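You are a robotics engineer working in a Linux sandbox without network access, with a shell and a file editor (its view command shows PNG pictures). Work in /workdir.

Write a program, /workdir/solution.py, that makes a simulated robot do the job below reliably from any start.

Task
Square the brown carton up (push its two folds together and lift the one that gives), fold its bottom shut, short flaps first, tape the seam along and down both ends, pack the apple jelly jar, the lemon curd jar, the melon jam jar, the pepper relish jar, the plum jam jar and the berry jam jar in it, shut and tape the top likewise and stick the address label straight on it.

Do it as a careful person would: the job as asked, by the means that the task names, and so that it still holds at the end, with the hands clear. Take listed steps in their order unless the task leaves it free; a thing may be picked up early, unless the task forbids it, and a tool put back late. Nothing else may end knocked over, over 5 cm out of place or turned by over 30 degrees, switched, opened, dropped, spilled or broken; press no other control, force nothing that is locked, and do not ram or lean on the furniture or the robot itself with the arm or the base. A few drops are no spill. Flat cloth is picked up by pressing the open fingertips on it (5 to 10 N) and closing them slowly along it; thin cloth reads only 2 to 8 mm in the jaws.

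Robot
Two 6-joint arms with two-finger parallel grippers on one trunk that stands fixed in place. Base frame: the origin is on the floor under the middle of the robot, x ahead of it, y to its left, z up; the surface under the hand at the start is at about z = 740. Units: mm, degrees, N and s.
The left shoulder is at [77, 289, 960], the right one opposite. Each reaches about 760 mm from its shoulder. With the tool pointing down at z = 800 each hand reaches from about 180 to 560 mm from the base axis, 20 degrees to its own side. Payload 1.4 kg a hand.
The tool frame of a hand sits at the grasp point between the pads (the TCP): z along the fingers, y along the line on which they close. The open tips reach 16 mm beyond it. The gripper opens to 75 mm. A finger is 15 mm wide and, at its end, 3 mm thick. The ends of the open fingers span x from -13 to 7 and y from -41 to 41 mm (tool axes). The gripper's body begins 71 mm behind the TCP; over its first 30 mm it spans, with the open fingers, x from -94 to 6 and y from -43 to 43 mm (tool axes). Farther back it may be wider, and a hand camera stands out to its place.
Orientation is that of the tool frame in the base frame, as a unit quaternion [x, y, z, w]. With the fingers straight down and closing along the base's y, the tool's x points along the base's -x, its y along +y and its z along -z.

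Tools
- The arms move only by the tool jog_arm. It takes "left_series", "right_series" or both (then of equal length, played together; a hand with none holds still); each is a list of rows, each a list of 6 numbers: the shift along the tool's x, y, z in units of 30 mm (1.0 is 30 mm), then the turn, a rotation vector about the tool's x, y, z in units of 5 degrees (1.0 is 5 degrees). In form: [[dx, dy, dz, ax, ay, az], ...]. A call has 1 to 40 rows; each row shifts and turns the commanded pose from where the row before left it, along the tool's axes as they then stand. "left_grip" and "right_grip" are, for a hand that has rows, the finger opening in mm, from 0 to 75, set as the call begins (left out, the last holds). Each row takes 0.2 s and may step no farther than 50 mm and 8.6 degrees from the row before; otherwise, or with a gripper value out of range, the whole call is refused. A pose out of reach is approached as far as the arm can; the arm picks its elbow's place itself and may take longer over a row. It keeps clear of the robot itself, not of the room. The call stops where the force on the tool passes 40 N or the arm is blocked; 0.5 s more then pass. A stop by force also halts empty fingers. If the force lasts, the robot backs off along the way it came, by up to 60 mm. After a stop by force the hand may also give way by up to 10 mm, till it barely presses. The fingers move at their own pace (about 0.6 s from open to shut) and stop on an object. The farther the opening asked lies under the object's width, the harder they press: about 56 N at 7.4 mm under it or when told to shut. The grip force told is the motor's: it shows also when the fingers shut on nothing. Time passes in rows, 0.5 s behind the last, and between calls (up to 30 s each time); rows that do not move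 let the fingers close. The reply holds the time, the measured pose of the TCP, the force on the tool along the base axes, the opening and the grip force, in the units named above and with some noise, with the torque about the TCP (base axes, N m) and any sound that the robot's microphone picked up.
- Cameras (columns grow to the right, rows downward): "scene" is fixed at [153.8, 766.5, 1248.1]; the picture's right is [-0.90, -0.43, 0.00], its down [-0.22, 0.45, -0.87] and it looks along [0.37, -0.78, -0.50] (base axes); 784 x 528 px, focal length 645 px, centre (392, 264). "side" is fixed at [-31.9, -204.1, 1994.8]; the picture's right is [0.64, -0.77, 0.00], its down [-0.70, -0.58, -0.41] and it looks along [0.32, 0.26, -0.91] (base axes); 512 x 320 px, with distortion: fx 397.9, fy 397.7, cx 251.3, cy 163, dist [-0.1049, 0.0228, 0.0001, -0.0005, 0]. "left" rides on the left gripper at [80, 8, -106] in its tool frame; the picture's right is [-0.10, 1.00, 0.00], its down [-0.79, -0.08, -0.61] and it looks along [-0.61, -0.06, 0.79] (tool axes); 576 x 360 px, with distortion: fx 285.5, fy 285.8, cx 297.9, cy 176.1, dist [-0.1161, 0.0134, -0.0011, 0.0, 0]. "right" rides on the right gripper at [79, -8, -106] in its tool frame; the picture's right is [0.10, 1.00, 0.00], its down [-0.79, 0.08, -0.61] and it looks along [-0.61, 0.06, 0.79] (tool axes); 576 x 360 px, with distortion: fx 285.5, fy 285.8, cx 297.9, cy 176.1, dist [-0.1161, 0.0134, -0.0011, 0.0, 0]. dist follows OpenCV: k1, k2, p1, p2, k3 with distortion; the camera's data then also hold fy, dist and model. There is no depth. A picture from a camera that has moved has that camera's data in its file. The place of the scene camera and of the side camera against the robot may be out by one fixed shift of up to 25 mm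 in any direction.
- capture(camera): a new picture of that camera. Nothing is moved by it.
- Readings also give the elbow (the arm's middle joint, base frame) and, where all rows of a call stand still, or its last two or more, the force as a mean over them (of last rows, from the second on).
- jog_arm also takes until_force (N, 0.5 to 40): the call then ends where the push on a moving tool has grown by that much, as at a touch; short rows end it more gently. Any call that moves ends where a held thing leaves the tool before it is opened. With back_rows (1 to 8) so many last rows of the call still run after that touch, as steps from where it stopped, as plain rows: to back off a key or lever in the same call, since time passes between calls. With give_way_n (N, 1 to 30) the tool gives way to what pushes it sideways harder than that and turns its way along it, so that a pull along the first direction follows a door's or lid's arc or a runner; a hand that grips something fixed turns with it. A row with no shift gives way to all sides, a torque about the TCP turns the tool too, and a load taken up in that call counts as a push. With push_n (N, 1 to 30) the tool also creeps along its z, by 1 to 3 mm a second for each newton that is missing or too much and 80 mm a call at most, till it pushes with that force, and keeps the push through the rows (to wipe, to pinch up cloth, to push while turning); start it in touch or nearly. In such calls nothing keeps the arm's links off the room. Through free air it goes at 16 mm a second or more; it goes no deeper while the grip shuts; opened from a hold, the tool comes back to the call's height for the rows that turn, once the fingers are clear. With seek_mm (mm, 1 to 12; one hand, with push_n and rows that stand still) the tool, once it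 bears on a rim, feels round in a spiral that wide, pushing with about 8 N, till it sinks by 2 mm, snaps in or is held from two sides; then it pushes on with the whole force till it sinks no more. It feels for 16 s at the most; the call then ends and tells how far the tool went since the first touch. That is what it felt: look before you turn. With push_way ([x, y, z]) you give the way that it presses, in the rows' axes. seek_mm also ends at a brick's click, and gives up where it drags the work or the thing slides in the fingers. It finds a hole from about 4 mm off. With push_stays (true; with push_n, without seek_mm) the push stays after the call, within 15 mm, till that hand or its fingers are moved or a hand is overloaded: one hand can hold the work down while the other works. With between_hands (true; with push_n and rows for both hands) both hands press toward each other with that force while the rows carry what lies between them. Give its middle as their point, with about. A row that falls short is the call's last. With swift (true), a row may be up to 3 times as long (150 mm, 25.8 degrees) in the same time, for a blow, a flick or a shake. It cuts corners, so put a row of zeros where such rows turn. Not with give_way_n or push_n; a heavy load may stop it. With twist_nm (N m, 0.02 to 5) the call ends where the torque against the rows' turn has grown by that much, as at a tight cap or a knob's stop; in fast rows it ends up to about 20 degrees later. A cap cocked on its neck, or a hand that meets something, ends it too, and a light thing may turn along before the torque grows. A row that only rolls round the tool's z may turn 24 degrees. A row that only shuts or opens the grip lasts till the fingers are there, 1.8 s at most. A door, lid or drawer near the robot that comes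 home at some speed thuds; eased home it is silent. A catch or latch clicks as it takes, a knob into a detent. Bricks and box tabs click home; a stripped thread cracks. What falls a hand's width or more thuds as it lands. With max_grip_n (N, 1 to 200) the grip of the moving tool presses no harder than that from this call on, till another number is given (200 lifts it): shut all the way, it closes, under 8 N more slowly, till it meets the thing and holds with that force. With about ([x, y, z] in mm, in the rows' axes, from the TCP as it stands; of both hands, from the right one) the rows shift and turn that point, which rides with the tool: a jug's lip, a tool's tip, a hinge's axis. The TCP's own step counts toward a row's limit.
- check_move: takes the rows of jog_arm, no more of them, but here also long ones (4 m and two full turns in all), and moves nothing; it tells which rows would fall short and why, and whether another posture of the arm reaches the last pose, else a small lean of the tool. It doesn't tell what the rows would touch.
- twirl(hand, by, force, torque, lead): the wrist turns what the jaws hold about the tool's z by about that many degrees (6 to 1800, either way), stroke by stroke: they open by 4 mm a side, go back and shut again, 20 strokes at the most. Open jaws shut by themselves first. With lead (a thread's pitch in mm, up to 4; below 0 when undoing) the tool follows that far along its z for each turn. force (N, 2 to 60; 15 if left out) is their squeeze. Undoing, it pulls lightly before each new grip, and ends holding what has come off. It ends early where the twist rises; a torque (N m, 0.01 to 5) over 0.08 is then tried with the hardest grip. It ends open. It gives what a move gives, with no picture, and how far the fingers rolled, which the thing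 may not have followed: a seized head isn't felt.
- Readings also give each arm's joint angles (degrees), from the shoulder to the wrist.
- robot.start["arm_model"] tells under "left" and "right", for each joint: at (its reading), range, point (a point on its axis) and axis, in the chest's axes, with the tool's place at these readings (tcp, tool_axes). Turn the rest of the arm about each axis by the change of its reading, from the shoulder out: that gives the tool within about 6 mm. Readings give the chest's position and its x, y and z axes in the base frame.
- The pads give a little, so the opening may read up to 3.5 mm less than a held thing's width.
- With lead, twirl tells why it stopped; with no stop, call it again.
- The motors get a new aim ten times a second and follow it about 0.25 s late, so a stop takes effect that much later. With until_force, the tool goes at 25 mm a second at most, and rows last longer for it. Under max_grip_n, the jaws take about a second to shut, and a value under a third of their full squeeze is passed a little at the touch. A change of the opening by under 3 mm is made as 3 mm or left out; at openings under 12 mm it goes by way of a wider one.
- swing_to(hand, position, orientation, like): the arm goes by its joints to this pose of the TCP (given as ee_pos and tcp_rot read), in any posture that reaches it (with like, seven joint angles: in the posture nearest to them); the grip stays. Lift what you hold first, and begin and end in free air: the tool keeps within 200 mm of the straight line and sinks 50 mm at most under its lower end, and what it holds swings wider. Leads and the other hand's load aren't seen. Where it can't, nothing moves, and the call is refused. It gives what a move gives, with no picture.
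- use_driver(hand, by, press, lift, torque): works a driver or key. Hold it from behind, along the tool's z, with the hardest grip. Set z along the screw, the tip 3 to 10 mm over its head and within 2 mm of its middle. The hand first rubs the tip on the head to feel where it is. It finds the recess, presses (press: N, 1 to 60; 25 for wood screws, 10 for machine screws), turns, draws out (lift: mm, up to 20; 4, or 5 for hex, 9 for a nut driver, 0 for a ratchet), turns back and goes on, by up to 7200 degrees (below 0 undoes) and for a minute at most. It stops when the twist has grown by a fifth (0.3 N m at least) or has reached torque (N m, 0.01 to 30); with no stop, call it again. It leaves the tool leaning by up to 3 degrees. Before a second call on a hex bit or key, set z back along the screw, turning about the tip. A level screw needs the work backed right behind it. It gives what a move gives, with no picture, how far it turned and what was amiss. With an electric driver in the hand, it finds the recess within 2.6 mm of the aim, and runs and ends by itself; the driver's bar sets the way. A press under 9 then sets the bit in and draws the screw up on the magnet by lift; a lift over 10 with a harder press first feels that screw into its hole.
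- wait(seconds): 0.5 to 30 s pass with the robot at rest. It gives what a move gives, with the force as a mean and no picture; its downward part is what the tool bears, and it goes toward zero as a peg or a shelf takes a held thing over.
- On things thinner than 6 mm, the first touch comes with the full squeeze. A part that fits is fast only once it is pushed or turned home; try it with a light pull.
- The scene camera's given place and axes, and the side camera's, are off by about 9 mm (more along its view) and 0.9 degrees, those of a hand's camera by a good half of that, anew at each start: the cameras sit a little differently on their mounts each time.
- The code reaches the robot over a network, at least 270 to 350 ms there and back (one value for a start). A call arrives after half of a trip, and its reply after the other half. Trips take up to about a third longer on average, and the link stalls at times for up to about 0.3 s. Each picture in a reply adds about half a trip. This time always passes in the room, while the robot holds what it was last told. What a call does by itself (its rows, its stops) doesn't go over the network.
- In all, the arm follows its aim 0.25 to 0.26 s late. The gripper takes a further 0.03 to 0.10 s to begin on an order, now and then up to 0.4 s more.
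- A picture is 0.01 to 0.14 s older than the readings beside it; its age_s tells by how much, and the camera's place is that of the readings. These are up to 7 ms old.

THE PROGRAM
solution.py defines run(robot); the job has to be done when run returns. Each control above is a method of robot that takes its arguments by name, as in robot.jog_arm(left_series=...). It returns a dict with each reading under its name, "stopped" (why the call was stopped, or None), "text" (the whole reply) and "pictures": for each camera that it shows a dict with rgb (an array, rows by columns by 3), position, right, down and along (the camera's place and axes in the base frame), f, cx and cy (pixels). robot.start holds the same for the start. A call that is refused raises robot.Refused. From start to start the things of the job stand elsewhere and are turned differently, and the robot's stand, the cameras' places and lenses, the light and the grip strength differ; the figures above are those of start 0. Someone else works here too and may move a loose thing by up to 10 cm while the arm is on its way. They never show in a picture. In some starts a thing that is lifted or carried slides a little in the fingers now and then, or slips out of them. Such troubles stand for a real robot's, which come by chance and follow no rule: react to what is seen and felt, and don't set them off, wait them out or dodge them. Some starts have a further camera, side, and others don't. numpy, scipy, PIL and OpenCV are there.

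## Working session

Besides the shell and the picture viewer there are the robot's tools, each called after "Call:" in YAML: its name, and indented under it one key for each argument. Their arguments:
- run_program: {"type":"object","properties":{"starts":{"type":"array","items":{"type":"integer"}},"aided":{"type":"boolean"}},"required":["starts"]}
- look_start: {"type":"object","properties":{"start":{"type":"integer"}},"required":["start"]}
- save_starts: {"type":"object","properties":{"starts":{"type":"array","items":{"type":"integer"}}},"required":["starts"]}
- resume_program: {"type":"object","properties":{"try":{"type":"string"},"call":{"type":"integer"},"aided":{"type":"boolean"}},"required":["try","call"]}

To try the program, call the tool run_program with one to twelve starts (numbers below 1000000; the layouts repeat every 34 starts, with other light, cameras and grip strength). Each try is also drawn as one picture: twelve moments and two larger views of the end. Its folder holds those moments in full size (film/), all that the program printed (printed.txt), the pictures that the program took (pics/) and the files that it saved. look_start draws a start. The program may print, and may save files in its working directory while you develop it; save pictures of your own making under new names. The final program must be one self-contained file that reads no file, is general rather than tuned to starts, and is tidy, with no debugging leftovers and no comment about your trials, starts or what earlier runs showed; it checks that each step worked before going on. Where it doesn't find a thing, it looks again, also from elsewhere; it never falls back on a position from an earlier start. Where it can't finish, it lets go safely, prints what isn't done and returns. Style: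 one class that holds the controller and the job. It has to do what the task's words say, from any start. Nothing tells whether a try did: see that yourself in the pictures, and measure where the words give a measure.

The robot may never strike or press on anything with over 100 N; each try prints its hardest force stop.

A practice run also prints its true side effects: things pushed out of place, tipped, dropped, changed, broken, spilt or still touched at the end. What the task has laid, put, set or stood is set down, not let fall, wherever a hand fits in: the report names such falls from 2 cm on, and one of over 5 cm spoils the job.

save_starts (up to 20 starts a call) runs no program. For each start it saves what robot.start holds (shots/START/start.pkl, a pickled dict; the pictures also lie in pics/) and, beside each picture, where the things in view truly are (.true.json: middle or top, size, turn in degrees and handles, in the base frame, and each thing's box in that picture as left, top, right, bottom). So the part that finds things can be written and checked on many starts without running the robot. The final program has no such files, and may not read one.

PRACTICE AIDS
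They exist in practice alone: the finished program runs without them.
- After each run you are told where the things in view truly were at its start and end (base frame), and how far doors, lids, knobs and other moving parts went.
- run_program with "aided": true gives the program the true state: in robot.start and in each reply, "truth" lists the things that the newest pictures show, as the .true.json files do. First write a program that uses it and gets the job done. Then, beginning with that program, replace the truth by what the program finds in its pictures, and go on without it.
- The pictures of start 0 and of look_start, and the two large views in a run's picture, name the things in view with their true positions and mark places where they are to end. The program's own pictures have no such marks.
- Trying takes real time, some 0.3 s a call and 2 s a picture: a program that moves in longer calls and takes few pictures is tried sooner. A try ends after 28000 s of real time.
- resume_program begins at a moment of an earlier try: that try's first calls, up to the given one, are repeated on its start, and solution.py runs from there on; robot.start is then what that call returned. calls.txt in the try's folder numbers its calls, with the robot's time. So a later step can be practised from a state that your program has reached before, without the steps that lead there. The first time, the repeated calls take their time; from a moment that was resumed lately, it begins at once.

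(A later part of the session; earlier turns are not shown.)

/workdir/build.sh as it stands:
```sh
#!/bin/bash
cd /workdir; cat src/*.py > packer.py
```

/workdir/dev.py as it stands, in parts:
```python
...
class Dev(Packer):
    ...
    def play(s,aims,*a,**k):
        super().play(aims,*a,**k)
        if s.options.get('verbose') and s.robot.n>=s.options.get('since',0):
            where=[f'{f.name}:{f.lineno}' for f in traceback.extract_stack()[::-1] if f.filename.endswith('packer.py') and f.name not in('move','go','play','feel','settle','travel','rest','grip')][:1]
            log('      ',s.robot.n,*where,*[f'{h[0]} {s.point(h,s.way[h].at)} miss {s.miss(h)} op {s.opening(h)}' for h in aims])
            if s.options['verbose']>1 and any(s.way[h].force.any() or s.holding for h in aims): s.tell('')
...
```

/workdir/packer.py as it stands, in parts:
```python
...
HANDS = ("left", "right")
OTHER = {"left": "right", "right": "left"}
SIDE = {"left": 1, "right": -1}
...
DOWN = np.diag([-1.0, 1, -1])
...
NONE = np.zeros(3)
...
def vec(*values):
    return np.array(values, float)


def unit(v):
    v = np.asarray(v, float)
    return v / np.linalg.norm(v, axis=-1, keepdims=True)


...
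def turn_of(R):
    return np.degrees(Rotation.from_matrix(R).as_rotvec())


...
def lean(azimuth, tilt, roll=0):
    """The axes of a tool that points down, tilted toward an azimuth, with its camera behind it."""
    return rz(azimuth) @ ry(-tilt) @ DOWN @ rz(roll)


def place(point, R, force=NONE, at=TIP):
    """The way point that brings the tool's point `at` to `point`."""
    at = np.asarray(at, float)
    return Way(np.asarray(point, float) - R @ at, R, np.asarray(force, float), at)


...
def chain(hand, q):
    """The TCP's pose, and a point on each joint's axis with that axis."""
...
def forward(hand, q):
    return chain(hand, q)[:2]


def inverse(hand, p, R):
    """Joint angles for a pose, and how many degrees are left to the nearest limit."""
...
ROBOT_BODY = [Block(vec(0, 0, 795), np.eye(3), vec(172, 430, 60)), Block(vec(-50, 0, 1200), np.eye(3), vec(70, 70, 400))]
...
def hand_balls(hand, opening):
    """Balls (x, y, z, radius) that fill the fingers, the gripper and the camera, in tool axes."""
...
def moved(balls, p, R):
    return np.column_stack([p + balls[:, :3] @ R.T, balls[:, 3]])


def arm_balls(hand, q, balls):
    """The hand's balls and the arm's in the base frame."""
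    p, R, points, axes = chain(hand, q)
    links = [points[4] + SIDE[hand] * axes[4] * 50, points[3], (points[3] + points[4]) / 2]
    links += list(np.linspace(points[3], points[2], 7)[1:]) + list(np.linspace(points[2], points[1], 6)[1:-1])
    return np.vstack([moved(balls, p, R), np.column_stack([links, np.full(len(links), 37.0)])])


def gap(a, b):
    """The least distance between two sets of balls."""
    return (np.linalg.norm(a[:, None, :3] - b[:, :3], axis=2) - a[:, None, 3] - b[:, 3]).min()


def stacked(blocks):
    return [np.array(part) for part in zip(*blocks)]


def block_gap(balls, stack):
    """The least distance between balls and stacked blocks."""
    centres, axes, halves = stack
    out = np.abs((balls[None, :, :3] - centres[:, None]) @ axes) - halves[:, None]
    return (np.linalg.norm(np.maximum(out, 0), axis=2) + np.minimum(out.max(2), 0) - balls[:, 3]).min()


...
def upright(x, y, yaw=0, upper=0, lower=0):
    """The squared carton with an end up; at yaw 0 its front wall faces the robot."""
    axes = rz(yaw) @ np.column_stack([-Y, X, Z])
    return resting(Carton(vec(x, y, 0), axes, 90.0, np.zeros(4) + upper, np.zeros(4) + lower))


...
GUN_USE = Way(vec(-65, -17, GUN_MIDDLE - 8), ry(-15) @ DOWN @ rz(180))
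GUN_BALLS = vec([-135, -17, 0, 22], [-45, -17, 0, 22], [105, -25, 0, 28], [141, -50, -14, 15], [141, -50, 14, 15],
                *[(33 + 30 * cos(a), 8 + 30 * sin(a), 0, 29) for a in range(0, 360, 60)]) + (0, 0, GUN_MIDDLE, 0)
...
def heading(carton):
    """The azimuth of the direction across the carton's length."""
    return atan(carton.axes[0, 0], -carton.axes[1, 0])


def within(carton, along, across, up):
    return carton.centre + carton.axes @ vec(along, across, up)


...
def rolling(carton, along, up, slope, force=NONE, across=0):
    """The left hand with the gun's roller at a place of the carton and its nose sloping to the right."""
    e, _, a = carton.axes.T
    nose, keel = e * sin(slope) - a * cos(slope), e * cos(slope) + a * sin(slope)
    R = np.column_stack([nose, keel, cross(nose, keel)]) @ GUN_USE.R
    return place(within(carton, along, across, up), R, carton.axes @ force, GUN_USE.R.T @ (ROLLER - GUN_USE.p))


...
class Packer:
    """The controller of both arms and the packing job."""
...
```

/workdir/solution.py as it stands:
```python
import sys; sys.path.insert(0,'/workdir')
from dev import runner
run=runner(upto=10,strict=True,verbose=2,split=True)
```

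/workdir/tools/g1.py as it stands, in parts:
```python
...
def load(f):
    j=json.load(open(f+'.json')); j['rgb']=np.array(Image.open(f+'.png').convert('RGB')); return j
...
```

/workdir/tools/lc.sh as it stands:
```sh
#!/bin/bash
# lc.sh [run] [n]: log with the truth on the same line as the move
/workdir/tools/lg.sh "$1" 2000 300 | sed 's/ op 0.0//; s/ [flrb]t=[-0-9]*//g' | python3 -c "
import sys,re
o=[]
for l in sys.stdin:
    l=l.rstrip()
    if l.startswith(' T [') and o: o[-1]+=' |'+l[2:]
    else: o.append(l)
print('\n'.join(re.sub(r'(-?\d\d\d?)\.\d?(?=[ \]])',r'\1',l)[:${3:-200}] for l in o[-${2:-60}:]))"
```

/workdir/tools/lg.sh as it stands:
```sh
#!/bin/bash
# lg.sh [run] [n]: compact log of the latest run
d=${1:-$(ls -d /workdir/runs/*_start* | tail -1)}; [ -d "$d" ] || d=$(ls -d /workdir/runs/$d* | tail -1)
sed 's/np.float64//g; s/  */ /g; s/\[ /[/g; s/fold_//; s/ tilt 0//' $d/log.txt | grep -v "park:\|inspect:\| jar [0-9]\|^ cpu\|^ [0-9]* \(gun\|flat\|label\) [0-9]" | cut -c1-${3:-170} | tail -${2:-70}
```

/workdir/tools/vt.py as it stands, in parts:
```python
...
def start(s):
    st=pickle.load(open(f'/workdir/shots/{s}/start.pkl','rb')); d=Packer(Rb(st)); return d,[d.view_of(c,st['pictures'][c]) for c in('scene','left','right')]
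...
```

```bash
cd /workdir; cat src/33*; cat src/75*; cat src/55*; head -20 runs/063_start0/log.txt | cut -c1-250; tools/lc.sh 105_start0 25 200
```

```text
# ---------------------------------------------------------------- the things

# A shape is a set of points on a thing's edges with the edges' directions. If it has blocks, what
# counts of it in a picture is their silhouette; else it is a level outline that runs anticlockwise.
Shape = namedtuple("Shape", "points along blocks", defaults=((),))

LONG, SHORT, CARD, FLAP = 210.0, 150.0, 4.0, 75.0
LONG_HINGE, SHORT_HINGE = 51.5, 47.5  # from the middle of the walls, along the carton's axis
JAR_TOP, JAR_WEIGHT = TABLE + 43, 2.7
LABEL_SIZE, LABEL_HEIGHT = vec(114, 76), TABLE + 75

# The carton's axes run to the right along the front wall, across to the back wall, and along the
# walls' creases to the end that is worked on. `corner` is the angle between the front and the left
# wall; `upper` and `lower` tell how far the flaps of that end and of the other one are folded in.
Carton = namedtuple("Carton", "centre axes corner upper lower")
LEFT, RIGHT, FRONT, BACK = range(4)


def walls(carton):
    """For the left, right, front and back wall: its middle, its outward and its level direction."""
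    e, n, _ = carton.axes.T
    side, out = e * cos(carton.corner) + n * sin(carton.corner), e * sin(carton.corner) - n * cos(carton.corner)
    return [(carton.centre + to + outward * CARD / 2, outward, level) for to, outward, level in
            ((-e * LONG / 2, -out, side), (e * LONG / 2, out, side), (-side * SHORT / 2, -n, e), (side * SHORT / 2, n, e))]


def carton_blocks(carton):
    blocks, axis = [], carton.axes[:, 2]
    for k, (middle, out, level) in enumerate(walls(carton)):
        half, hinge = ((SHORT / 2, SHORT_HINGE), (LONG / 2, LONG_HINGE))[k // 2]
        blocks.append(Block(middle, np.column_stack([level, axis, out]), vec(half - 1, hinge, CARD / 2)))
        for end, fold in ((axis, carton.upper[k]), (-axis, carton.lower[k])):
            up, face = end * cos(fold) - out * sin(fold), out * cos(fold) + end * sin(fold)
            blocks.append(Block(middle + end * hinge + up * FLAP / 2, np.column_stack([level, up, face]),
                                vec(half - 3, FLAP / 2, CARD / 2)))
    return blocks


def resting(carton):
    """The carton raised or lowered till it rests on the table."""
    lowest = min(b.centre[2] - np.abs(b.axes[2]) @ b.half for b in carton_blocks(carton))
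    return carton._replace(centre=carton.centre + Z * (TABLE - lowest))


def flat_carton(x, y, yaw):
    """The flat carton; at yaw 0 its bottom flaps point to the robot."""
    return resting(Carton(vec(x, y, 0), rz(yaw) @ np.column_stack([-Y, Z, -X]), 2.0, np.zeros(4), np.zeros(4)))


def upright(x, y, yaw=0, upper=0, lower=0):
    """The squared carton with an end up; at yaw 0 its front wall faces the robot."""
    axes = rz(yaw) @ np.column_stack([-Y, X, Z])
    return resting(Carton(vec(x, y, 0), axes, 90.0, np.zeros(4) + upper, np.zeros(4) + lower))


def changed(carton, change):
    """The carton shifted in x and y, turned, sheared, and with its upper flaps folded further."""
    return resting(Carton(carton.centre + vec(*change[:2], 0), rz(change[2]) @ carton.axes,
                          carton.corner + change[3], carton.upper + change[4:8], carton.lower))


def block_shape(blocks, spacing=18):
    """Blocks with points along their edges, but for the short ones."""
    edges = [line(*(b.centre + b.axes @ (b.half * np.roll((end, u, v), k)) for end in (-1, 1)), spacing)
             for b in blocks for k in range(3) if b.half[k] > 5 for u in (-1, 1) for v in (-1, 1)]
    return joined(*edges)._replace(blocks=tuple(blocks))


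def drum(centre, radius, half_height, count=3):
    """Blocks that make up an upright cylinder."""
    half = vec(radius, radius * np.tan(np.pi / 2 / count), half_height)
    return tuple(Block(centre, rz(k * 180 / count), half) for k in range(count))


def circle(centre, radius, count=24):
    angles = np.arange(count) * 360 / count
    out = np.column_stack([cos(angles), sin(angles), 0 * angles])
    return Shape(centre + radius * out, np.cross(Z, out))


def rectangle(centre, size, spacing=10):
    corners = vec([1, 1, 0], [-1, 1, 0], [-1, -1, 0], [1, -1, 0], [1, 1, 0]) * (*size, 0) / 2 + centre
    return joined(*(line(a, b, spacing) for a, b in zip(corners, corners[1:])))


def line(a, b, spacing=10):
    points = np.linspace(a, b, 3 + int(np.linalg.norm(b - a) / spacing + 0.01))[1:-1]
    return Shape(points, np.tile(unit(b - a), (len(points), 1)))


def joined(*shapes):
    points, along, blocks = zip(*shapes)
    return Shape(np.vstack(points), np.vstack(along), sum(blocks, ()))


def placed_blocks(blocks, p, R):
    return tuple(Block(p + R @ b.centre, R @ b.axes, b.half) for b in blocks)


def posed(shape, p, R):
    return Shape(p + shape.points @ R.T, shape.along @ R.T, placed_blocks(shape.blocks, p, R))


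def placed(shape, x, y, yaw=0):
    return posed(shape, vec(x, y, 0), rz(yaw))


def mirrored(shape):
    """A level outline together with its mirror image in the plane x = 0."""
    return joined(shape, Shape(shape.points * (-1, 1, 1), shape.along * (1, -1, -1)))


# The lit upper face of the flat carton at yaw 0, and the slits between the flaps of its upper layer.
FLAT_OUTLINE = mirrored(joined(*(line(vec(*a), vec(*b), 8) for a, b in (
    ((0, -181.2, 752), (50, -181.2, 752)), ((56, -177.3, 753), (124, -177.3, 753)),
    ((126.6, -174, 753), (126.6, 24, 753)), ((126.2, 36, 745), (126.2, 174, 745)),
    ((120, 177.3, 747.7), (56, 177.3, 747.7)), ((50, 181.2, 746.5), (0, 181.2, 746.5))))))
FLAT_SLITS = mirrored(line(vec(58, 30, 752), vec(118, 30, 752), 5))

    # ------------------------------------------------------------ turning and shifting the carton

    def clasps(self, grip_point, goal, roll):
        """The carton, lifted by a point of its ends and tipped a quarter turn away from the robot
        onto a place, step by step; with each step the pivot, the azimuth and the hands' roll."""
        carton, steps = self.carton, []
        for t, up in [(0, 0), *((t, 12) for t in np.linspace(0, 1, 11)), (1, -3)]:
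            left = max(0, 1 - 2 * t)
            axes = rz(heading(carton) * left) @ ry(90 * t) @ rz(-heading(carton)) @ carton.axes
            pivot = within(carton, *grip_point) * left + vec(*goal, 0) * (1 - left)
            between = resting(carton._replace(centre=pivot - axes @ grip_point, axes=axes))
            steps.append((between, within(between, *grip_point) + Z * up, heading(carton) * left, roll - 90 * t))
        return steps

    def quarter_turn(self, grip_point):
        """Tip the carton between both hands."""
        rooms = {hand: self.room(hand, 50, ["carton", "table"]) for hand in HANDS}
        wanted, edge = self.work_spot(90).centre[:2], self.places["table edge"][0]

        def merit(goal, steps):
            hands = min(rooms[hand](*(clasp(hand, *steps[k][1:], off) for k, off in ((0, 25), (4, 0), (8, 0), (-1, 25))))
                        for hand in HANDS)
            space = min(self.room_for(carton_blocks(carton), ["carton"]) for carton, *_ in steps[3::3])
            return min(hands, 15) + 3 * min(hands, 2) + 2 * min(space, steps[-1][0].centre[0] - edge - 45, 12) \
                - np.linalg.norm(goal - wanted) / 8
        self.shift(vec(np.clip(self.carton.centre[0], wanted[0] - 30, wanted[0] + 40), -5), 28)
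        plans = [(goal, self.clasps(grip_point, goal, roll))
                 for goal, roll in product(vec(*product(range(340, 461, 20), (-20, 0, 20))), (46, 54, 62))]
        steps = max(plans, key=lambda plan: merit(*plan))[1]
        for hand in HANDS:
            self.travel(hand, clasp(hand, *steps[0][1:], 25), grip=50)
        self.settle(*HANDS)
        self.move({hand: [clasp(hand, *steps[0][1:], 5), clasp(hand, *steps[0][1:], 1, 8)] for hand in HANDS}, step=4)
        self.move({hand: [clasp(hand, *step[1:], 1, 8) for step in steps[1:]] for hand in HANDS}, step=8, swing=3)
        self.carton = steps[-1][0]
        self.move({hand: [clasp(hand, *steps[-1][1:], off) for off in (4, 25)] for hand in HANDS}, step=8)

    def tip_over(self):
        self.quarter_turn(vec(0, -15, 0))

    def set_upright(self):
        self.quarter_turn(vec(0, 0, -22))
        self.carton = upright(*self.carton.centre[:2], lower=90)

    def tow(self, hand, goal):
        """Draw the carton by the front flap, which the hand holds, till it stands like another."""
        way = nip_front(hand, goal)
        pull = unit(way.p - self.way[hand].p + 0.1 * Z) * (1, 1, 0) * self.weight() / 4
        self.go(hand, raised(self.way[hand], 3), raised(way, 3)._replace(force=pull), way, step=8, exact=True)
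        self.carton = goal

    def weight(self):
        return 1.5 + JAR_WEIGHT * len(self.packed)

    def shift(self, goal, slack):
        """Look at the squared carton, and bring it to a place unless it is near enough."""
        for _ in range(4):
            self.park("left")
            self.track("right")
            carton = self.carton
            off = vec(*(goal - carton.centre[:2]), -heading(carton))
            if np.linalg.norm(off[:2]) < slack and abs(off[2]) < 6:
                return
            if carton.axes[2, 2] > 0.9 and carton.upper[FRONT] < 20:
                hand = HANDS[int(carton.centre[1] < 0)]
                self.park(OTHER[hand])
                self.nip(hand, nip_front(hand, carton))
                self.tow(hand, changed(carton, np.r_[off, np.zeros(5)]))
                self.release(hand, 32)
                self.go(hand, backed(self.way[hand], 50))
            else:
                start = vec(*carton.centre[:2], heading(carton))
                top = carton.centre[2] + np.abs(carton.axes[2]) @ (0, SHORT / 2 + CARD, LONG_HINGE + 2)
                reached = self.slide("carton", stepped([start, start + off]), top, 160, self.weight())
                self.carton = changed(carton, np.r_[reached - start, np.zeros(5)])
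        raise self.Failed("the carton does not go to its place")

    # ------------------------------------------------------------ the label

    def label_ways(self, label):
        """The way to pinch the label's free end, and to peel it off."""
        edge = vec(*label[:2], LABEL_HEIGHT - 9) - rz(label[2]) @ X * LABEL_SIZE[0] / 2
        return [level_hand(edge + rz(label[2]) @ vec(forth, 0, up), label[2]) for forth, up in
                ((-45, 60), (-30, 0), (14, 0), (14, 12), (5, 20), (-20, 30), (-40, 50), (-50, 90), (-50, 130))]

    def make_room_for_label(self):
        self.park("left")
        self.seek("right", "label")
        hand = np.vstack([self.arm("right", self.reach("right", way)[0], hand_balls("right", 44))
                          for way in self.label_ways(self.places["label"])])
        spots = [upright(x, y, 0, 90, 90) for x, y in product(range(350, 441, 15), range(-20, 201, 20))] + [self.carton]
        goal = max(spots, key=lambda carton: min(
            block_gap(hand, stacked(carton_blocks(carton))), self.room_for(carton_blocks(carton), ["carton"]),
            carton.centre[0] - self.places["table edge"][0] - 40) - np.linalg.norm(carton.centre - self.carton.centre) / 50)
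        self.shift(goal.centre[:2], 14)

    def stick_label(self):
        """Lay the label along the back flap; the left hand presses it down while the right one slides out."""
        carton = self.carton
        self.approach("right", "label", lambda label: self.label_ways(label)[0], 44)
        _, before, pinch, *peel = self.label_ways(self.places["label"])
        self.go("right", before, exact=True)
        self.go("right", pinch, step=6)
        self.take("right", "address label", 0.35, balls=[0, 0, 60, 45])
        self.go("right", *peel, step=5)

        def laying(along, up):
            return level_hand(within(carton, along, 32, LONG_HINGE + 2 + up), heading(carton) + 90)

        def pressing(along, up, push=0):
            R = aimed(heading(carton) - 70, 20, Y)
            return place(within(carton, along, 32, LONG_HINGE + 2 + up), R, -Z * push)
        self.travel("right", laying(20, 100), exact=True)
        self.go("right", laying(20, 70), exact=True)
        self.go("right", laying(20, 58), laying(26, 45), laying(34, 25), laying(37, 8), step=5)
        self.carried["right"] = np.zeros((0, 4))
        self.travel("left", pressing(-40, 30), grip=0, exact=True)
        self.go("left", pressing(-40, 0, 4), pressing(-40, 0, 8), step=5)
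        self.go("left", pressing(-40, 15), pressing(-8, 25), pressing(-8, 0, 4), pressing(-8, 0, 9), step=5)
        self.release("right", 10)
        self.go("right", *(laying(*stage) for stage in ((50, 10), (65, 10), (80, 12), (100, 20), (130, 40))), step=4)
        self.go("left", pressing(-8, 25), pressing(38, 25), pressing(38, 0, 4), pressing(38, 0, 8), step=5)
        self.go("left", pressing(38, 25), pressing(-60, 70), step=8)

    # ------------------------------------------------------------ following things

    def locate(self, name, views, reach):
        """Look for a thing near where it was; False if it is not there."""
        if name in JAR_HUES:
            seen = self.find_jars(views, self.places[name], reach)
            self.places[name] = seen.get(name, self.places[name])
            return name in seen
        turns = np.arange(-8, 9, 4) if reach < 50 else np.arange(-88, 89, 8)
        return self.find(name, views, self.places[name], reach, turns, 6 if reach < 50 else 12)

    def seek(self, hand, name):
        """Find a thing again, from more and more places."""
        views = []
        for rank in range(4):
            views += self.inspect(hand, vec(*self.places[name][:2], TABLE + 30), rank=rank)
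            if any(self.locate(name, views, reach) for reach in (36, 144, 144 + 48 * rank)):
                return
        raise self.Failed(f"cannot find the {name}")

    def approach(self, hand, name, hover, opening):
        """Bring a hand to hover(place) of a thing, and see from there that the thing is still in that place."""
        for _ in range(4):
            before = self.places[name]
            self.travel(hand, hover(before), grip=opening, exact=True)
            if not self.locate(name, self.look(hand), 24):
                self.seek(hand, name)
            elif np.linalg.norm(self.places[name][:2] - before[:2]) < 12:
                return
        raise self.Failed(f"the {name} does not stay in its place")

    def fitted(self, views, guess, reach):
        """The carton fitted to its outline in pictures, and the share of the outline that was found."""
        shape, turns = block_shape(carton_blocks(guess)), np.arange(-12, 13, 4) * (1 + reach // 60)
        for shift, _ in peaks(*search(views, card_tone, shape, guess.centre, reach, reach / 6, turns), 1):
            guess = changed(guess, np.r_[shift, np.zeros(5)])
        spread = np.r_[10, 10, 4, 1.5 if guess.corner > 80 else 6, np.where(guess.upper > 0, 8, 4)]
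        change, share = fit(views, card_tone, lambda v: block_shape(carton_blocks(changed(guess, v))),
                            np.zeros(8), spread, (14, 9, 6, 4, 3))
        return changed(guess, change), share

    def track(self, hand, *others):
        """Look at the opened carton with a free hand, and note how it stands: about as it is
        thought to, or as one of the other guesses."""
        views = []
        for rank in range(3):
            views += self.inspect(hand, self.carton.centre, rank=rank) + self.look("scene")[rank > 0:]
            for reach in (36, 120):
                carton, share = max((self.fitted(views, guess, reach) for guess in (self.carton, *others)),
                                    key=lambda result: result[1])
                self.note("carton", reach, share)
                if share > 0.5:
                    self.carton = carton
                    return
        raise self.Failed("cannot make out how the carton stands")
resumed 059_start0/low drift [array([0., 0., 0.]), array([0., 0., 0.])]
   !! 395  ['heard: snap']
T snap root=[327.0, 20.0, 866.0] yaw=-81.0 tilt=90 bbf=90 bw=93 fbf=90 rbf=90 rtf=1 rw=87
      roller [259.5   2.2 108. ] F [-2.8  0.2  6.7] true [269.7  -5.2 111. ] lam 14 side 0 op 21.8
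20
T hold root=[327.0, 21.0, 866.0] yaw=-81.0 tilt=90 bbf=90 fbf=90 lbf=90 lw=87 rbf=90 rw=87
      roller [260.1   1.8 110.5] F [-2.2 -0.   6.3] true [268.2  -4.5 114.9] lam 14 side 1 op 21.8
[ 2.4  0.8 -8.6] [-57.   -4.6  54. ] [-57.1  -3.7  55.9]
   UNREACH left [ 439.1 -105.2 1172.1] [ 62.3  48.4  12.   66.9 154.8  48.6] -18
   UNREACH left [ 439.  -104.3 1154.1] [ 62.3  49.8  12.   65.5 154.8  48.6] -6
T near root=[328.0, 21.0, 866.0] yaw=-81.0 tilt=90 bbf=90 fbf=90 lbf=90 lw=87 rbf=90 rw=87
      roller [-135.1    0.3    8.5] F [-0.1 -0.2  4.4] true [-136.2   -0.9    6.7] lam 10 side -0 op 21.8
MARK near call 419 t 710.9
T touch root=[328.0, 21.0, 866.0] yaw=-81.0 tilt=90 bbf=90 fbf=90 lbf=90 lw=87 rbf=90 rw=87
      roller [-123.8    0.3    8.9] F [-0.5  1.5  4.9] true [-119.2    0.     6.1] lam 9 side -0 op 21.8
   !! 422  ['heard: rip']
T press root=[327.0, 21.0, 866.0] yaw=-81.0 tilt=90 bbf=90 fbf=90 lbf=90 lw=87 rbf=90 rw=87
      roller [-130.2   -1.3   10. ] F [-1.2  5.   5.2] true [-121.    -0.2    5.6] lam 10 side -0 op 21.8
   !! 424  ['heard: rip']
T up root=[328.0, 21.0, 866.0] yaw=-78.0 tilt=90 bbf=90 fbf=90 lbf=90 lw=87 rbf=90 rw=87
 461 tack:1844 l [400 77 946] miss [2.2 -3. 0.2] op 21 | [402 -30 865] yaw 1.9 corner 87 bb=90 fb=90 rb=90
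 !! 463 ['heard: snap']
 463 tack:1844 l [402 209 964] miss [5.4 -1.3 8.4] op 21 | [402 -30 865] yaw 1.9 corner 87 bb=90 fb=90 rb=90
 465 tack:1845 r [407 -110 925] miss [6.4 3.6 5.9] op 43 | [402 -30 865] yaw 1.7 corner 87 bb=90 fb=90 rb=90
 467 tack:1845 r [401 -112 992] miss [-0.2 2.1 2.4] op 43 | [402 -30 865] yaw 1.7 corner 87 bb=90 fb=90 lb=90 rb=90
 T end [402 -30 865] yaw 1.7 corner 87 bb=90 fb=90 lb=90 rb=90
MARK 9 call 470 t 1031.7
== 9 tape the bottom | [402 -30 865] yaw 1.7 corner 87 bb=90 fb=90 lb=90 rb=90 | [402 -30 865] yaw 1.7 corner 87 bb=90 fb=90 lb=90 rb=90
 476 carton 36 0.61
 E 476 track [401 -28 866] yaw 2.2 corner 87 [90 90 92 90 ]
 T track [402 -30 865] yaw 1.7 corner 87 bb=90 fb=90 lb=90 rb=90
 477 tape:1852 r [344 -24 944] miss [0.3 1.6 -1.2] | [402 -29 865] yaw 1.7 corner 87 bb=90 fb=90 lb=90 rb=90
 479 tape:1852 r [345 -25 945 ] miss [0.4 -0. -0.5] | [402 -29 865] yaw 1.7 corner 87 bb=90 fb=90 lb=90 rb=90
 481 tape:1853 r [344 -26 922] miss [-0.2 -0.6 1.8] | [402 -29 865] yaw 1.7 tilt 1 corner 87 bb=90 fb=90 lb=90 rb=90
 483 tape:1853 r [344 -26 922] miss [-0.2 -0.6 0. ] | [402 -29 865] yaw 1.7 tilt 1 corner 87 bb=90 fb=90 lb=90 rb=90
 484 feel {'right': -1.8}
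 485 tape:1856 r [344 -25 922] miss [-0.3 0.3 -0.1] | [402 -29 865] yaw 1.7 corner 87 bb=90 fb=90 lb=90 rb=90
 487 tape:1857 l [414 119 965] miss [3.3 -2.9 -0.8] op 21 | [402 -29 865] yaw 1.6 corner 87 bb=90 fb=90 lb=90 rb=90
 489 tape:1857 l [416 -30 963] miss [0.1 -3. 1.9] op 21 | [402 -29 865] yaw 1.7 corner 87 bb=90 fb=90 lb=90 rb=90
 491 tape:1857 l [403 -172 956] miss [-3.7 -2.4 2.2] op 21 | [402 -29 865] yaw 1.7 corner 87 bb=90 fb=90 lb=90 rb=90
 493 tape:1857 l [404 -175 922 ] miss [-2.8 -5.4 0.5] op 21 | [402 -29 865] yaw 1.7 corner 87 bb=90 fb=90 lb=90 rb=90
 !! 495 ['left hand out of reach, approached as far as the arm can: row 2 (row 2: the arm would meet the other arm; short by 6.0 mm and 0.0 degrees)', 'the left forearm leant on something, up to 8 N']
 495 TROUBLE tape the bottom a place was out of reach
 at ['tape:1857', 'go:1045', 'move:1025', 'play:1013']
 T trouble [401 -29 865] yaw 1.6 corner 87 bb=90 fb=90 lb=90 rb=90
```

```bash
cd /workdir; ./build.sh; cat > tmp/tp.py <<'E'
import sys; sys.path.insert(0,'/workdir')
from packer import *
np.set_printoptions(precision=0,suppress=True,linewidth=200)
gb=moved(GUN_BALLS,-GUN_USE.R.T@GUN_USE.p,GUN_USE.R.T)
def A(h,w,op,extra=None):
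    q,m=inverse(h,w.p,w.R); b=hand_balls(h,op)
    if extra is not None: b=np.vstack([b,extra])
    return arm_balls(h,q,b),m,q
def which(a,b):
    d=np.linalg.norm(a[:,None,:3]-b[:,:3],axis=2)-a[:,None,3]-b[:,3]; i,j=np.unravel_index(d.argmin(),d.shape); return round(d.min()),i-len(a),j-len(b)
def hold(c,al=-5,az=-12,tilt=73,roll=-100,n=-57):
    return place(within(c,al,n,54),lean(heading(c)+az,tilt,roll))
ST=((-150,100,15,NONE,15),(0,95,15,NONE,15),(142,88,20),(142,55,12),(136,8,10),(121,8,10),(121,42,10),(128,74,14),(97,65,18),(0,65,18),(-88,65,18),(-130,70,40),(-121,36,50),(-121,8,50))
if __name__=='__main__':
  for x,y,yaw in ((404,33,9),(402,-29,1.7),(402,0,0),(402,30,0),(380,0,0),(450,0,0),(450,30,0)):
    c=upright(x,y,yaw,90,0)
    R,m,q=A('right',hold(c),0)
    print(x,y,yaw,'R margin',round(m),q)
    print('   ',[(round(A('left',rolling(c,*s),22,gb)[1]),*which(A('left',rolling(c,*s),22,gb)[0],R)) for s in ST])
E
python tmp/tp.py
```

```text
404 33 9 R margin 20 [ 73.  31. 112.  -1. 158. -50.]
    [(44, 99, np.int64(-20), np.int64(-26)), (34, 52, np.int64(-20), np.int64(-42)), (22, 101, np.int64(-2), np.int64(-13)), (17, 83, np.int64(-3), np.int64(-13)), (23, 75, np.int64(-10), np.int64(-8)), (25, 67, np.int64(-25), np.int64(-14)), (21, 87, np.int64(-25), np.int64(-14)), (19, 93, np.int64(-2), np.int64(-13)), (30, 87, np.int64(-25), np.int64(-14)), (36, 27, np.int64(-20), np.int64(-42)), (47, 64, np.int64(-25), np.int64(-13)), (38, 78, np.int64(-20), np.int64(-26)), (22, 78, np.int64(-22), np.int64(-26)), (16, 77, np.int64(-25), np.int64(-13))]
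402 -29 1.7 R margin 17 [ 71.  27. 117.  10. 161. -37.]
    [(41, 99, np.int64(-20), np.int64(-26)), (31, 52, np.int64(-20), np.int64(-42)), (15, 96, np.int64(-11), np.int64(-6)), (9, 66, np.int64(-9), np.int64(-8)), (16, 45, np.int64(-9), np.int64(-8)), (20, 51, np.int64(-10), np.int64(-8)), (14, 68, np.int64(-9), np.int64(-8)), (12, 88, np.int64(-9), np.int64(-8)), (25, 87, np.int64(-25), np.int64(-9)), (37, 27, np.int64(-20), np.int64(-42)), (44, 70, np.int64(-22), np.int64(-42)), (41, 78, np.int64(-20), np.int64(-26)), (26, 77, np.int64(-25), np.int64(-13)), (20, 73, np.int64(-25), np.int64(-13))]
402 0 0 R margin 16 [ 72.  34. 104.  25. 162. -29.]
    [(42, 99, np.int64(-20), np.int64(-26)), (34, 52, np.int64(-20), np.int64(-42)), (22, 93, np.int64(-25), np.int64(-7)), (18, 71, np.int64(-9), np.int64(-8)), (24, 46, np.int64(-10), np.int64(-8)), (27, 48, np.int64(-10), np.int64(-8)), (22, 70, np.int64(-10), np.int64(-7)), (20, 88, np.int64(-11), np.int64(-6)), (30, 82, np.int64(-25), np.int64(-8)), (40, 27, np.int64(-20), np.int64(-42)), (46, 69, np.int64(-25), np.int64(-12)), (42, 78, np.int64(-20), np.int64(-26)), (27, 77, np.int64(-25), np.int64(-13)), (22, 72, np.int64(-25), np.int64(-13))]
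402 30 0 R margin 16 [ 74.  40.  93.  33. 162. -25.]
    [(43, 99, np.int64(-20), np.int64(-26)), (36, 52, np.int64(-20), np.int64(-42)), (27, 89, np.int64(-25), np.int64(-7)), (24, 79, np.int64(-9), np.int64(-8)), (29, 50, np.int64(-10), np.int64(-8)), (31, 52, np.int64(-10), np.int64(-8)), (27, 74, np.int64(-11), np.int64(-7)), (25, 90, np.int64(-1), np.int64(-13)), (34, 78, np.int64(-25), np.int64(-8)), (43, 27, np.int64(-20), np.int64(-42)), (47, 66, np.int64(-25), np.int64(-12)), (42, 78, np.int64(-20), np.int64(-26)), (28, 78, np.int64(-25), np.int64(-13)), (23, 72, np.int64(-25), np.int64(-13))]
380 0 0 R margin 15 [ 75.  35. 102.  35. 163. -19.]
    [(43, 99, np.int64(-20), np.int64(-26)), (35, 52, np.int64(-20), np.int64(-42)), (24, 85, np.int64(-25), np.int64(-7)), (20, 66, np.int64(-11), np.int64(-6)), (25, 41, np.int64(-10), np.int64(-7)), (28, 45, np.int64(-11), np.int64(-7)), (24, 61, np.int64(-11), np.int64(-6)), (22, 80, np.int64(-11), np.int64(-6)), (31, 75, np.int64(-25), np.int64(-8)), (41, 27, np.int64(-20), np.int64(-42)), (47, 61, np.int64(-25), np.int64(-12)), (40, 78, np.int64(-20), np.int64(-26)), (24, 78, np.int64(-22), np.int64(-26)), (19, 72, np.int64(-25), np.int64(-13))]
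450 0 0 R margin 19 [ 66.  35. 105.   6. 159. -46.]
    [(39, 99, np.int64(-20), np.int64(-26)), (30, 52, np.int64(-20), np.int64(-42)), (18, 108, np.int64(-9), np.int64(-8)), (14, 74, np.int64(-9), np.int64(-8)), (20, 51, np.int64(-9), np.int64(-8)), (23, 57, np.int64(-10), np.int64(-8)), (18, 75, np.int64(-9), np.int64(-8)), (16, 96, np.int64(-9), np.int64(-8)), (27, 87, np.int64(-25), np.int64(-14)), (37, 27, np.int64(-20), np.int64(-42)), (43, 66, np.int64(-25), np.int64(-13)), (48, 78, np.int64(-20), np.int64(-26)), (34, 78, np.int64(-25), np.int64(-13)), (29, 75, np.int64(-25), np.int64(-13))]
450 30 0 R margin 18 [ 68.  40.  94.  15. 160. -42.]
    [(40, 99, np.int64(-20), np.int64(-26)), (33, 52, np.int64(-20), np.int64(-42)), (23, 105, np.int64(-25), np.int64(-8)), (20, 82, np.int64(-9), np.int64(-8)), (26, 56, np.int64(-10), np.int64(-8)), (28, 59, np.int64(-10), np.int64(-8)), (24, 81, np.int64(-9), np.int64(-8)), (22, 103, np.int64(-9), np.int64(-8)), (31, 87, np.int64(-25), np.int64(-14)), (40, 27, np.int64(-20), np.int64(-42)), (44, 69, np.int64(-25), np.int64(-13)), (48, 78, np.int64(-20), np.int64(-26)), (35, 78, np.int64(-25), np.int64(-13)), (30, 74, np.int64(-25), np.int64(-13))]
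```

```bash
cd /workdir; ls runs/105_start0/ runs/105_start0/film; ls runs/105_start0/pics | tail -3; tail -5 runs/105_start0/calls.txt | cut -c1-600
```

```text
runs/105_start0/:
7_350.state
8.state
9.state
9_476.state
calls.txt
film
film.png
log.txt
pics
printed.txt
solution.py
track350.pkl
track476.pkl

runs/105_start0/film:
00_826s.png
01_894s.png
02_908s.png
03_931s.png
04_956s.png
05_994s.png
06_1014s.png
07_1030s.png
08_1039s.png
09_1053s.png
10_1061s.png
11_1069s.png
546_scene.png
548_scene.json
548_scene.png
492 1064.2 s capture
493 1066.1 s jog_arm
494 1066.4 s capture
495 1067.9 s jog_arm
496 1068.3 s capture
```

View /workdir/runs/105_start0/film/11_1069s.png

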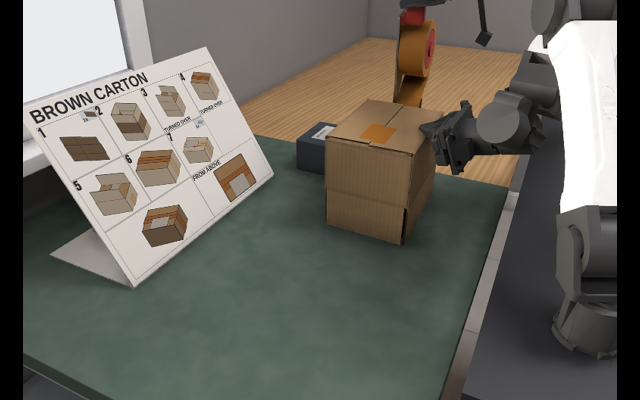

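View /workdir/runs/105_start0/pics/548_scene.png

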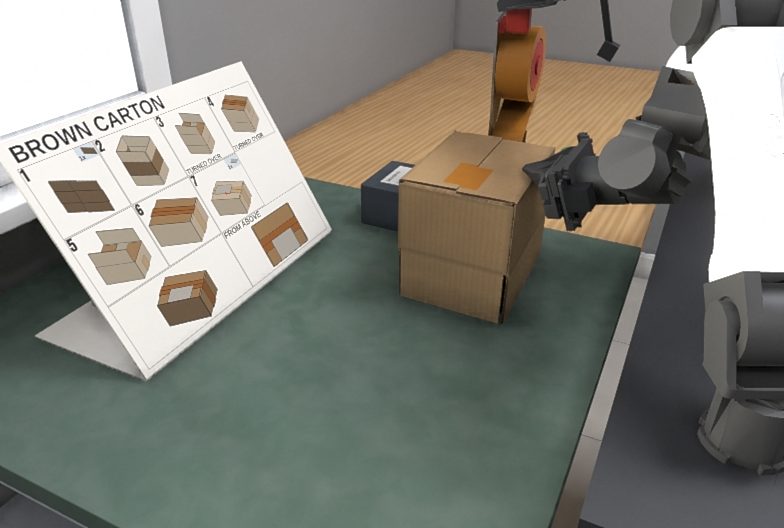

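```bash
cd /workdir; cat > tmp/tp2.py <<'E'
from tp import *
for x,y,yaw in ((404,33,9),(402,-29,1.7)):
    c=upright(x,y,yaw,90,0)
    for h,w in (('right',hold(c)),('left',rolling(c,136,8,10)),('left',rolling(c,121,8,10)),('left',rolling(c,142,55,12))):
        q,m=inverse(h,w.p,w.R); p,R,pts,ax=chain(h,q); print(h,q,'elbow',pts[2],'wrist1',pts[3],'wrist2',pts[4],'tcp',p)
E
cd tmp; python tp2.py; cd ..; ls runs/105_start0/pics | grep -v scene | tail -4; cat start0/pics/000_side.json | head -30; python - <<'E'
import pickle
d=pickle.load(open('/workdir/shots/0/start.pkl','rb'))
print(d['arm_model']['left'])
E
```

```text
right [ 73.  31. 112.  -1. 158. -50.] elbow [ 104. -151. 1186.] wrist1 [ 160.   35. 1026.] wrist2 [173.  79. 967.] tcp [332.  27. 926.]
left [ 61.  30.  69.  26. 153.  42.] elbow [ 133.  168. 1189.] wrist1 [ 254.  -53. 1210.] wrist2 [ 283. -106. 1168.] tcp [ 433.  -97. 1084.]
left [ 61.  26.  75.  23. 153.  41.] elbow [ 127.  182. 1197.] wrist1 [ 250.  -38. 1209.] wrist2 [ 281.  -91. 1168.] tcp [ 430.  -82. 1084.]
left [ 61.  31.  57.  36. 153.  43.] elbow [ 135.  165. 1187.] wrist1 [ 253.  -48. 1255.] wrist2 [ 282. -102. 1214.] tcp [ 433.  -96. 1130.]
right [ 71.  27. 117.  10. 161. -37.] elbow [ 105. -168. 1195.] wrist1 [ 168.   15. 1033.] wrist2 [179.  46. 967.] tcp [329. -26. 926.]
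left [ 66.  38.  57.  27. 151.  39.] elbow [ 136.  133. 1167.] wrist1 [ 238.  -94. 1207.] wrist2 [ 264. -151. 1168.] tcp [ 414. -162. 1084.]
left [ 65.  34.  64.  23. 150.  38.] elbow [ 131.  148. 1179.] wrist1 [ 237.  -79. 1206.] wrist2 [ 264. -136. 1168.] tcp [ 414. -147. 1084.]
left [ 65.  41.  41.  39. 150.  40.] elbow [ 140.  124. 1159.] wrist1 [ 238.  -89. 1252.] wrist2 [ 264. -147. 1214.] tcp [ 414. -161. 1130.]
486_left.json
486_left.png
527_right.json
527_right.png
{"position": [-31.9, -204.1, 1994.8], "right": [0.6362, -0.7715, 0.0], "down": [-0.7025, -0.5793, -0.4134], "along": [0.3189, 0.263, -0.9106], "f": 397.9, "cx": 251.3, "cy": 163.0, "fy": 397.7, "dist": [-0.1049, 0.0228, 0.0001, -0.0005, 0], "model": "radial", "age_s": 0.069}{'at': [33.76, 20.12, 0.0, 81.02, 78.46, 89.35, 33.18], 'range': [[-148.0, 173.0], [-88.0, 118.0], [0.0, 0.0], [2.0, 175.0], [-88.0, 88.0], [2.0, 178.0], [-118.0, 118.0]], 'point': [[60.0, 300.0, -40.9], [76.6, 288.9, 0.0], [76.6, 288.9, 0.0], [152.1, 238.4, 247.9], [361.6, 98.3, 259.4], [394.9, 76.1, 185.7], [362.0, 97.6, 150.1]], 'axis': [[0.0, 0.0, -1.0], [0.5558, 0.8313, 0.0], [0.0, 0.0, 0.0], [0.5558, 0.8313, 0.0], [0.5558, 0.8313, 0.0], [0.8313, -0.5558, 0.007], [0.0005, 0.0134, 0.9999]], 'slides': [False, False, False, False, False, False, False], 'tcp': [318.0, 96.3, 19.1], 'tool_axes': [[-0.9999, 0.0102, 0.0004], [0.0102, 0.9999, -0.0134], [-0.0005, -0.0134, -0.9999]]}
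```

View /workdir/runs/105_start0/film.png

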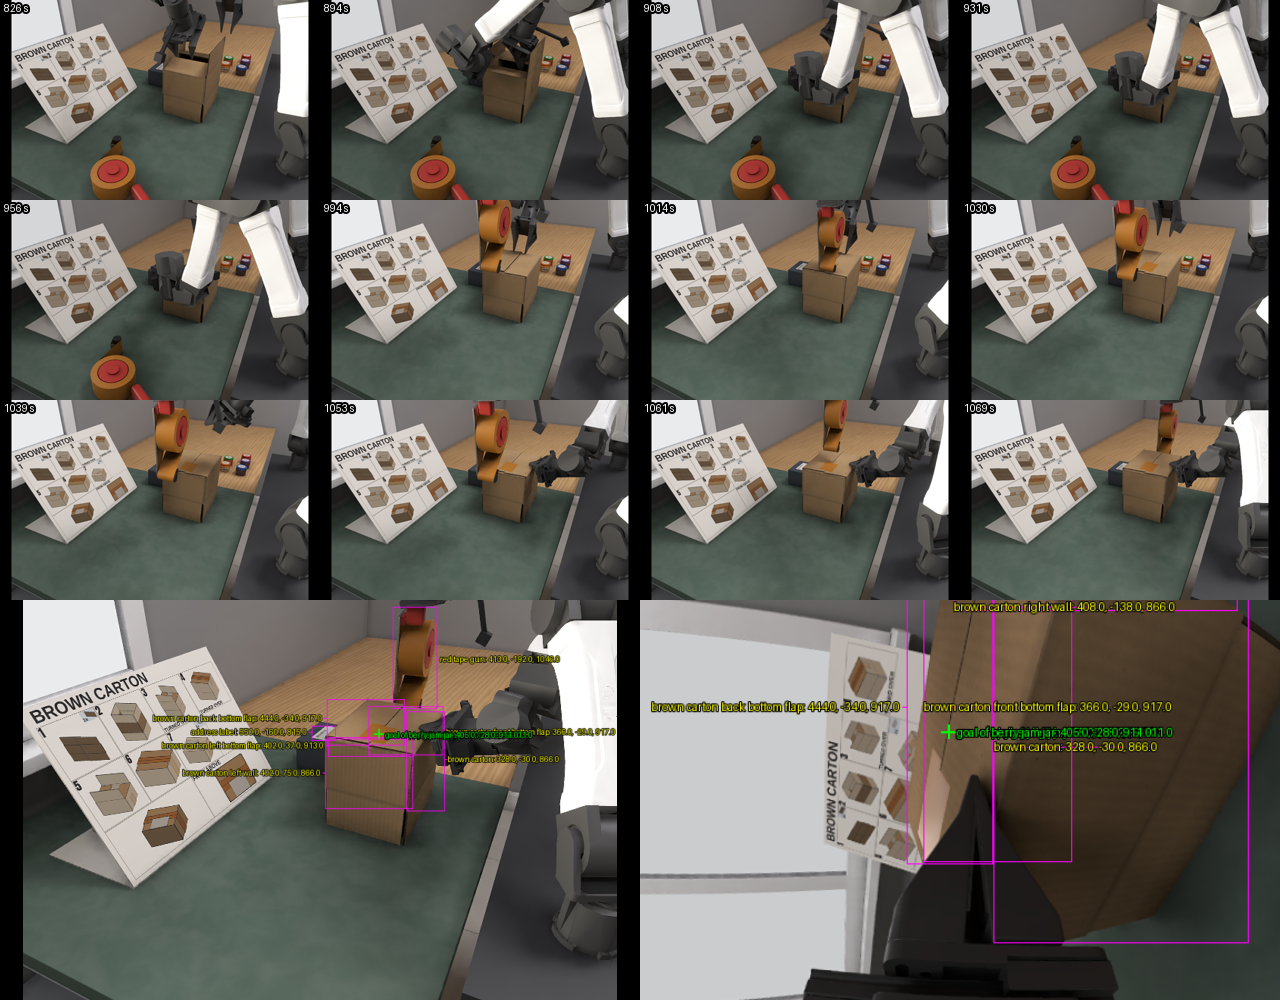

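```bash
cd /workdir; grep -l check_move runs/*/solution.py | head; f=$(grep -l check_move runs/*/solution.py | tail -1); cat $f | head -50; head -c 1500 $(dirname $f)/log.txt
```

```text
runs/003_start0/solution.py
runs/047_start0/solution.py
runs/060_start0/solution.py
runs/061_start0/solution.py
runs/081_start0/solution.py
import sys,time; sys.path.insert(0,'/workdir')
from exp1 import *
@safe
def run(robot):
    d=Dev(robot); rng=np.random.default_rng(0); out=[]
    d.swing({L:place([330,420,1000],DOWN),R:place([380,-300,1000],DOWN)})
    p0,R0=forward(R,d.aim[R])
    while len(out)<420:
        P=vec(rng.uniform(200,420),rng.uniform(-560,120),rng.uniform(770,1050)); O=lean(rng.uniform(-90,120),rng.uniform(0,85),rng.uniform(-110,110))
        q,m=inverse(R,P,O)
        if m<6: continue
        B=arm_balls(R,q,hand_balls(R,75))[:-7]
        if not 60<(B[:,0]-B[:,3]).min()<210 or (B[:,2]-B[:,3]).min()<745: continue
        r=robot.check_move(right_series=[np.r_[R0.T@(P-p0)/30,turn_of(R0.T@O)/5].tolist()])
        out.append((q,r['text']))
    pickle.dump(out,open('probe.pkl','wb'))head: cannot open 'runs/081_start0/log.txt' for reading: No such file or directory
```

```bash
cd /workdir; cat runs/061_start0/solution.py | head -40; ls runs/061_start0 runs/060_start0; head -c 1500 runs/061_start0/log.txt; python - <<'E'
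import pickle
o=pickle.load(open('/workdir/runs/081_start0/probe.pkl','rb'))
seen=set()
for q,t in o:
    k=t[:60]
    if len(seen)<6 and k not in seen: seen.add(k); print(repr(t[:400]))
E
```

```text
import sys; sys.path.insert(0,'/workdir')
from exp1 import *
@safe
def run(robot):
    d=Dev(robot)
    P=vec(520,0,980); u=rz(-45)[:,0]
    def rowsto(poses):
        p,O=forward(L,d.aim[L]); rows=[]
        for p1,O1 in poses: rows.append(np.r_[O.T@(p1-p)/30,turn_of(O.T@O1)/5].tolist()); p,O=p1,O1
        return rows
    OL=lean(-45,90)
    d.swing({L:place(P-u*170,OL)},grip={L:0}); d.grip(L,0)
    for roll,op in((0,75),(0,30),(90,75),(-90,75)):
        O=lean(45,90,roll); d.swing({R:Way(P,O)},grip={R:op}); d.settle(R); d.grip(R,op); d.play({R:[d.joints(R)+FRICTION*0]})
        pr,Or=np.array(d.reading['right_ee_pos']),Rotation.from_quat(d.reading['right_tcp_rot']).as_matrix(); pa,Oa=forward(R,d.aim[R]); log(roll,op,'aim-meas',pa-pr,'probe from',Oa.T@-u)
        for x in ((0,-44,-80) if roll==0 else (0,)):
            o=[]
            for z in (12,-10,-30,-50,-70,-90,-120,-160):
                q=pa+Oa@[x,0,z]-OL@TIP
                t=robot.check_move(left_series=rowsto([(q-u*160,OL),(q+u*0,OL)]))['text']; m=re.findall(r'row (\d+): (\w+ \w+).*?short by ([\d.]+)',t); o.append((z,m[0][2] if m and m[0][:2]==('2','the arm') else m))
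            log(roll,op,x,o)
        d.cap('scene')
runs/060_start0:
calls.txt
film
film.png
log.txt
pics
printed.txt
solution.py

runs/061_start0:
calls.txt
film
film.png
log.txt
pics
printed.txt
solution.py
0 75 aim-meas [-0.8  1.4 -0.7] probe from [-0.  1. -0.]
0 75 0 [(12, []), (-10, []), (-30, []), (-50, []), (-70, []), (-90, []), (-120, []), (-160, [])]
0 75 -44 [(12, []), (-10, []), (-30, []), (-50, []), (-70, []), (-90, []), (-120, []), (-160, '32.0')]
0 75 -80 [(12, []), (-10, []), (-30, []), (-50, []), (-70, []), (-90, []), (-120, []), (-160, '30.0')]
0 30 aim-meas [-0.9  0.9 -0.2] probe from [ 0.  1. -0.]
0 30 0 [(12, []), (-10, []), (-30, []), (-50, []), (-70, []), (-90, []), (-120, []), (-160, [])]
0 30 -44 [(12, []), (-10, []), (-30, []), (-50, []), (-70, []), (-90, []), (-120, []), (-160, '32.0')]
0 30 -80 [(12, []), (-10, []), (-30, []), (-50, []), (-70, []), (-90, []), (-120, []), (-160, '30.0')]
90 75 aim-meas [-0.5  0.8 -0.3] probe from [ 1. -0.  0.]
90 75 0 [(12, []), (-10, []), (-30, []), (-50, []), (-70, []), (-90, []), (-120, []), (-160, [])]
-90 75 aim-meas [-1.1  1.3  0.6] probe from [-1. -0.  0.]
-90 75 0 [(12, []), (-10, []), (-30, []), (-50, []), (-70, []), (-90, []), (-120, '41.0'), (-160, '76.0')]
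'every row is in reach'
"right hand would fall short: row 1 (row 1: the arm would meet the robot's body; short by 27.0 mm and 2.0 degrees; no clear posture reaches the last pose from here; it does with the tool turned by [-1.0, 14.0, 4.0] degrees about the base axes)"
```

```bash
cd /workdir; cat > solution.py <<'E'
import sys; sys.path.insert(0,'/workdir')
from dev import *
def run(robot):
    rng=np.random.default_rng(1); out=[]
    P0={h:(np.array(robot.start[h+'_ee_pos']),Rotation.from_quat(robot.start[h+'_tcp_rot']).as_matrix()) for h in HANDS}
    d=Packer(robot); d.play({'left':[inverse('left',vec(330,330,1020),DOWN)[0]],'right':[inverse('right',vec(330,-330,1020),DOWN)[0]]})
    P0={h:forward(h,d.aim[h]) for h in HANDS}
    body=stacked(ROBOT_BODY)
    def A(h,p,R):
        q,m=inverse(h,p,R); return arm_balls(h,q,hand_balls(h,40)),m
    def draw(h):
        while True:
            p=vec(rng.uniform(280,560),SIDE[h]*rng.uniform(-220,200),rng.uniform(790,1150)); R=lean(-SIDE[h]*rng.uniform(-30,110),rng.uniform(0,80),rng.uniform(-100,100))
            b,m=A(h,p,R)
            if m>8 and block_gap(b[:-3],body)>15 and (b[:,2]-b[:,3]).min()>750: return p,R,b
    row=lambda a,b: np.r_[a[1].T@(b[0]-a[0])/30,turn_of(a[1].T@b[1])/5].tolist()
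    pools={h:[draw(h) for _ in range(700)] for h in HANDS}
    t0=time.time()
    while len(out)<900 and time.time()-t0<480:
        mover=HANDS[rng.integers(2)]; still=OTHER[mover]
        pm,Rm,bm=pools[mover][rng.integers(700)]; ps,Rs,bs=pools[still][rng.integers(700)]
        g=gap(bm[-17:],bs[-17:])
        if not -30<g<25: continue
        for _ in range(12):
            pre=pm+unit(rng.normal(size=3)+Y*SIDE[mover]*.7+Z*0.3)*rng.uniform(90,170); b,m=A(mover,pre,Rm)
            if m>6 and gap(b[-17:],bs[-17:])>65 and block_gap(b[:-3],body)>10: break
        else: continue
        r=robot.check_move(**{mover+'_series':[row(P0[mover],(pre,Rm)),row((pre,Rm),(pre,Rm)),row((pre,Rm),(pm,Rm))],still+'_series':[[0]*6,row(P0[still],(ps,Rs)),[0]*6]})
        out.append(dict(mover=mover,pre=pre,pm=pm,Rm=Rm,ps=ps,Rs=Rs,text=r['text']))
    pickle.dump(out,open('probe.pkl','wb'))
E
```

```text
(no output)
```

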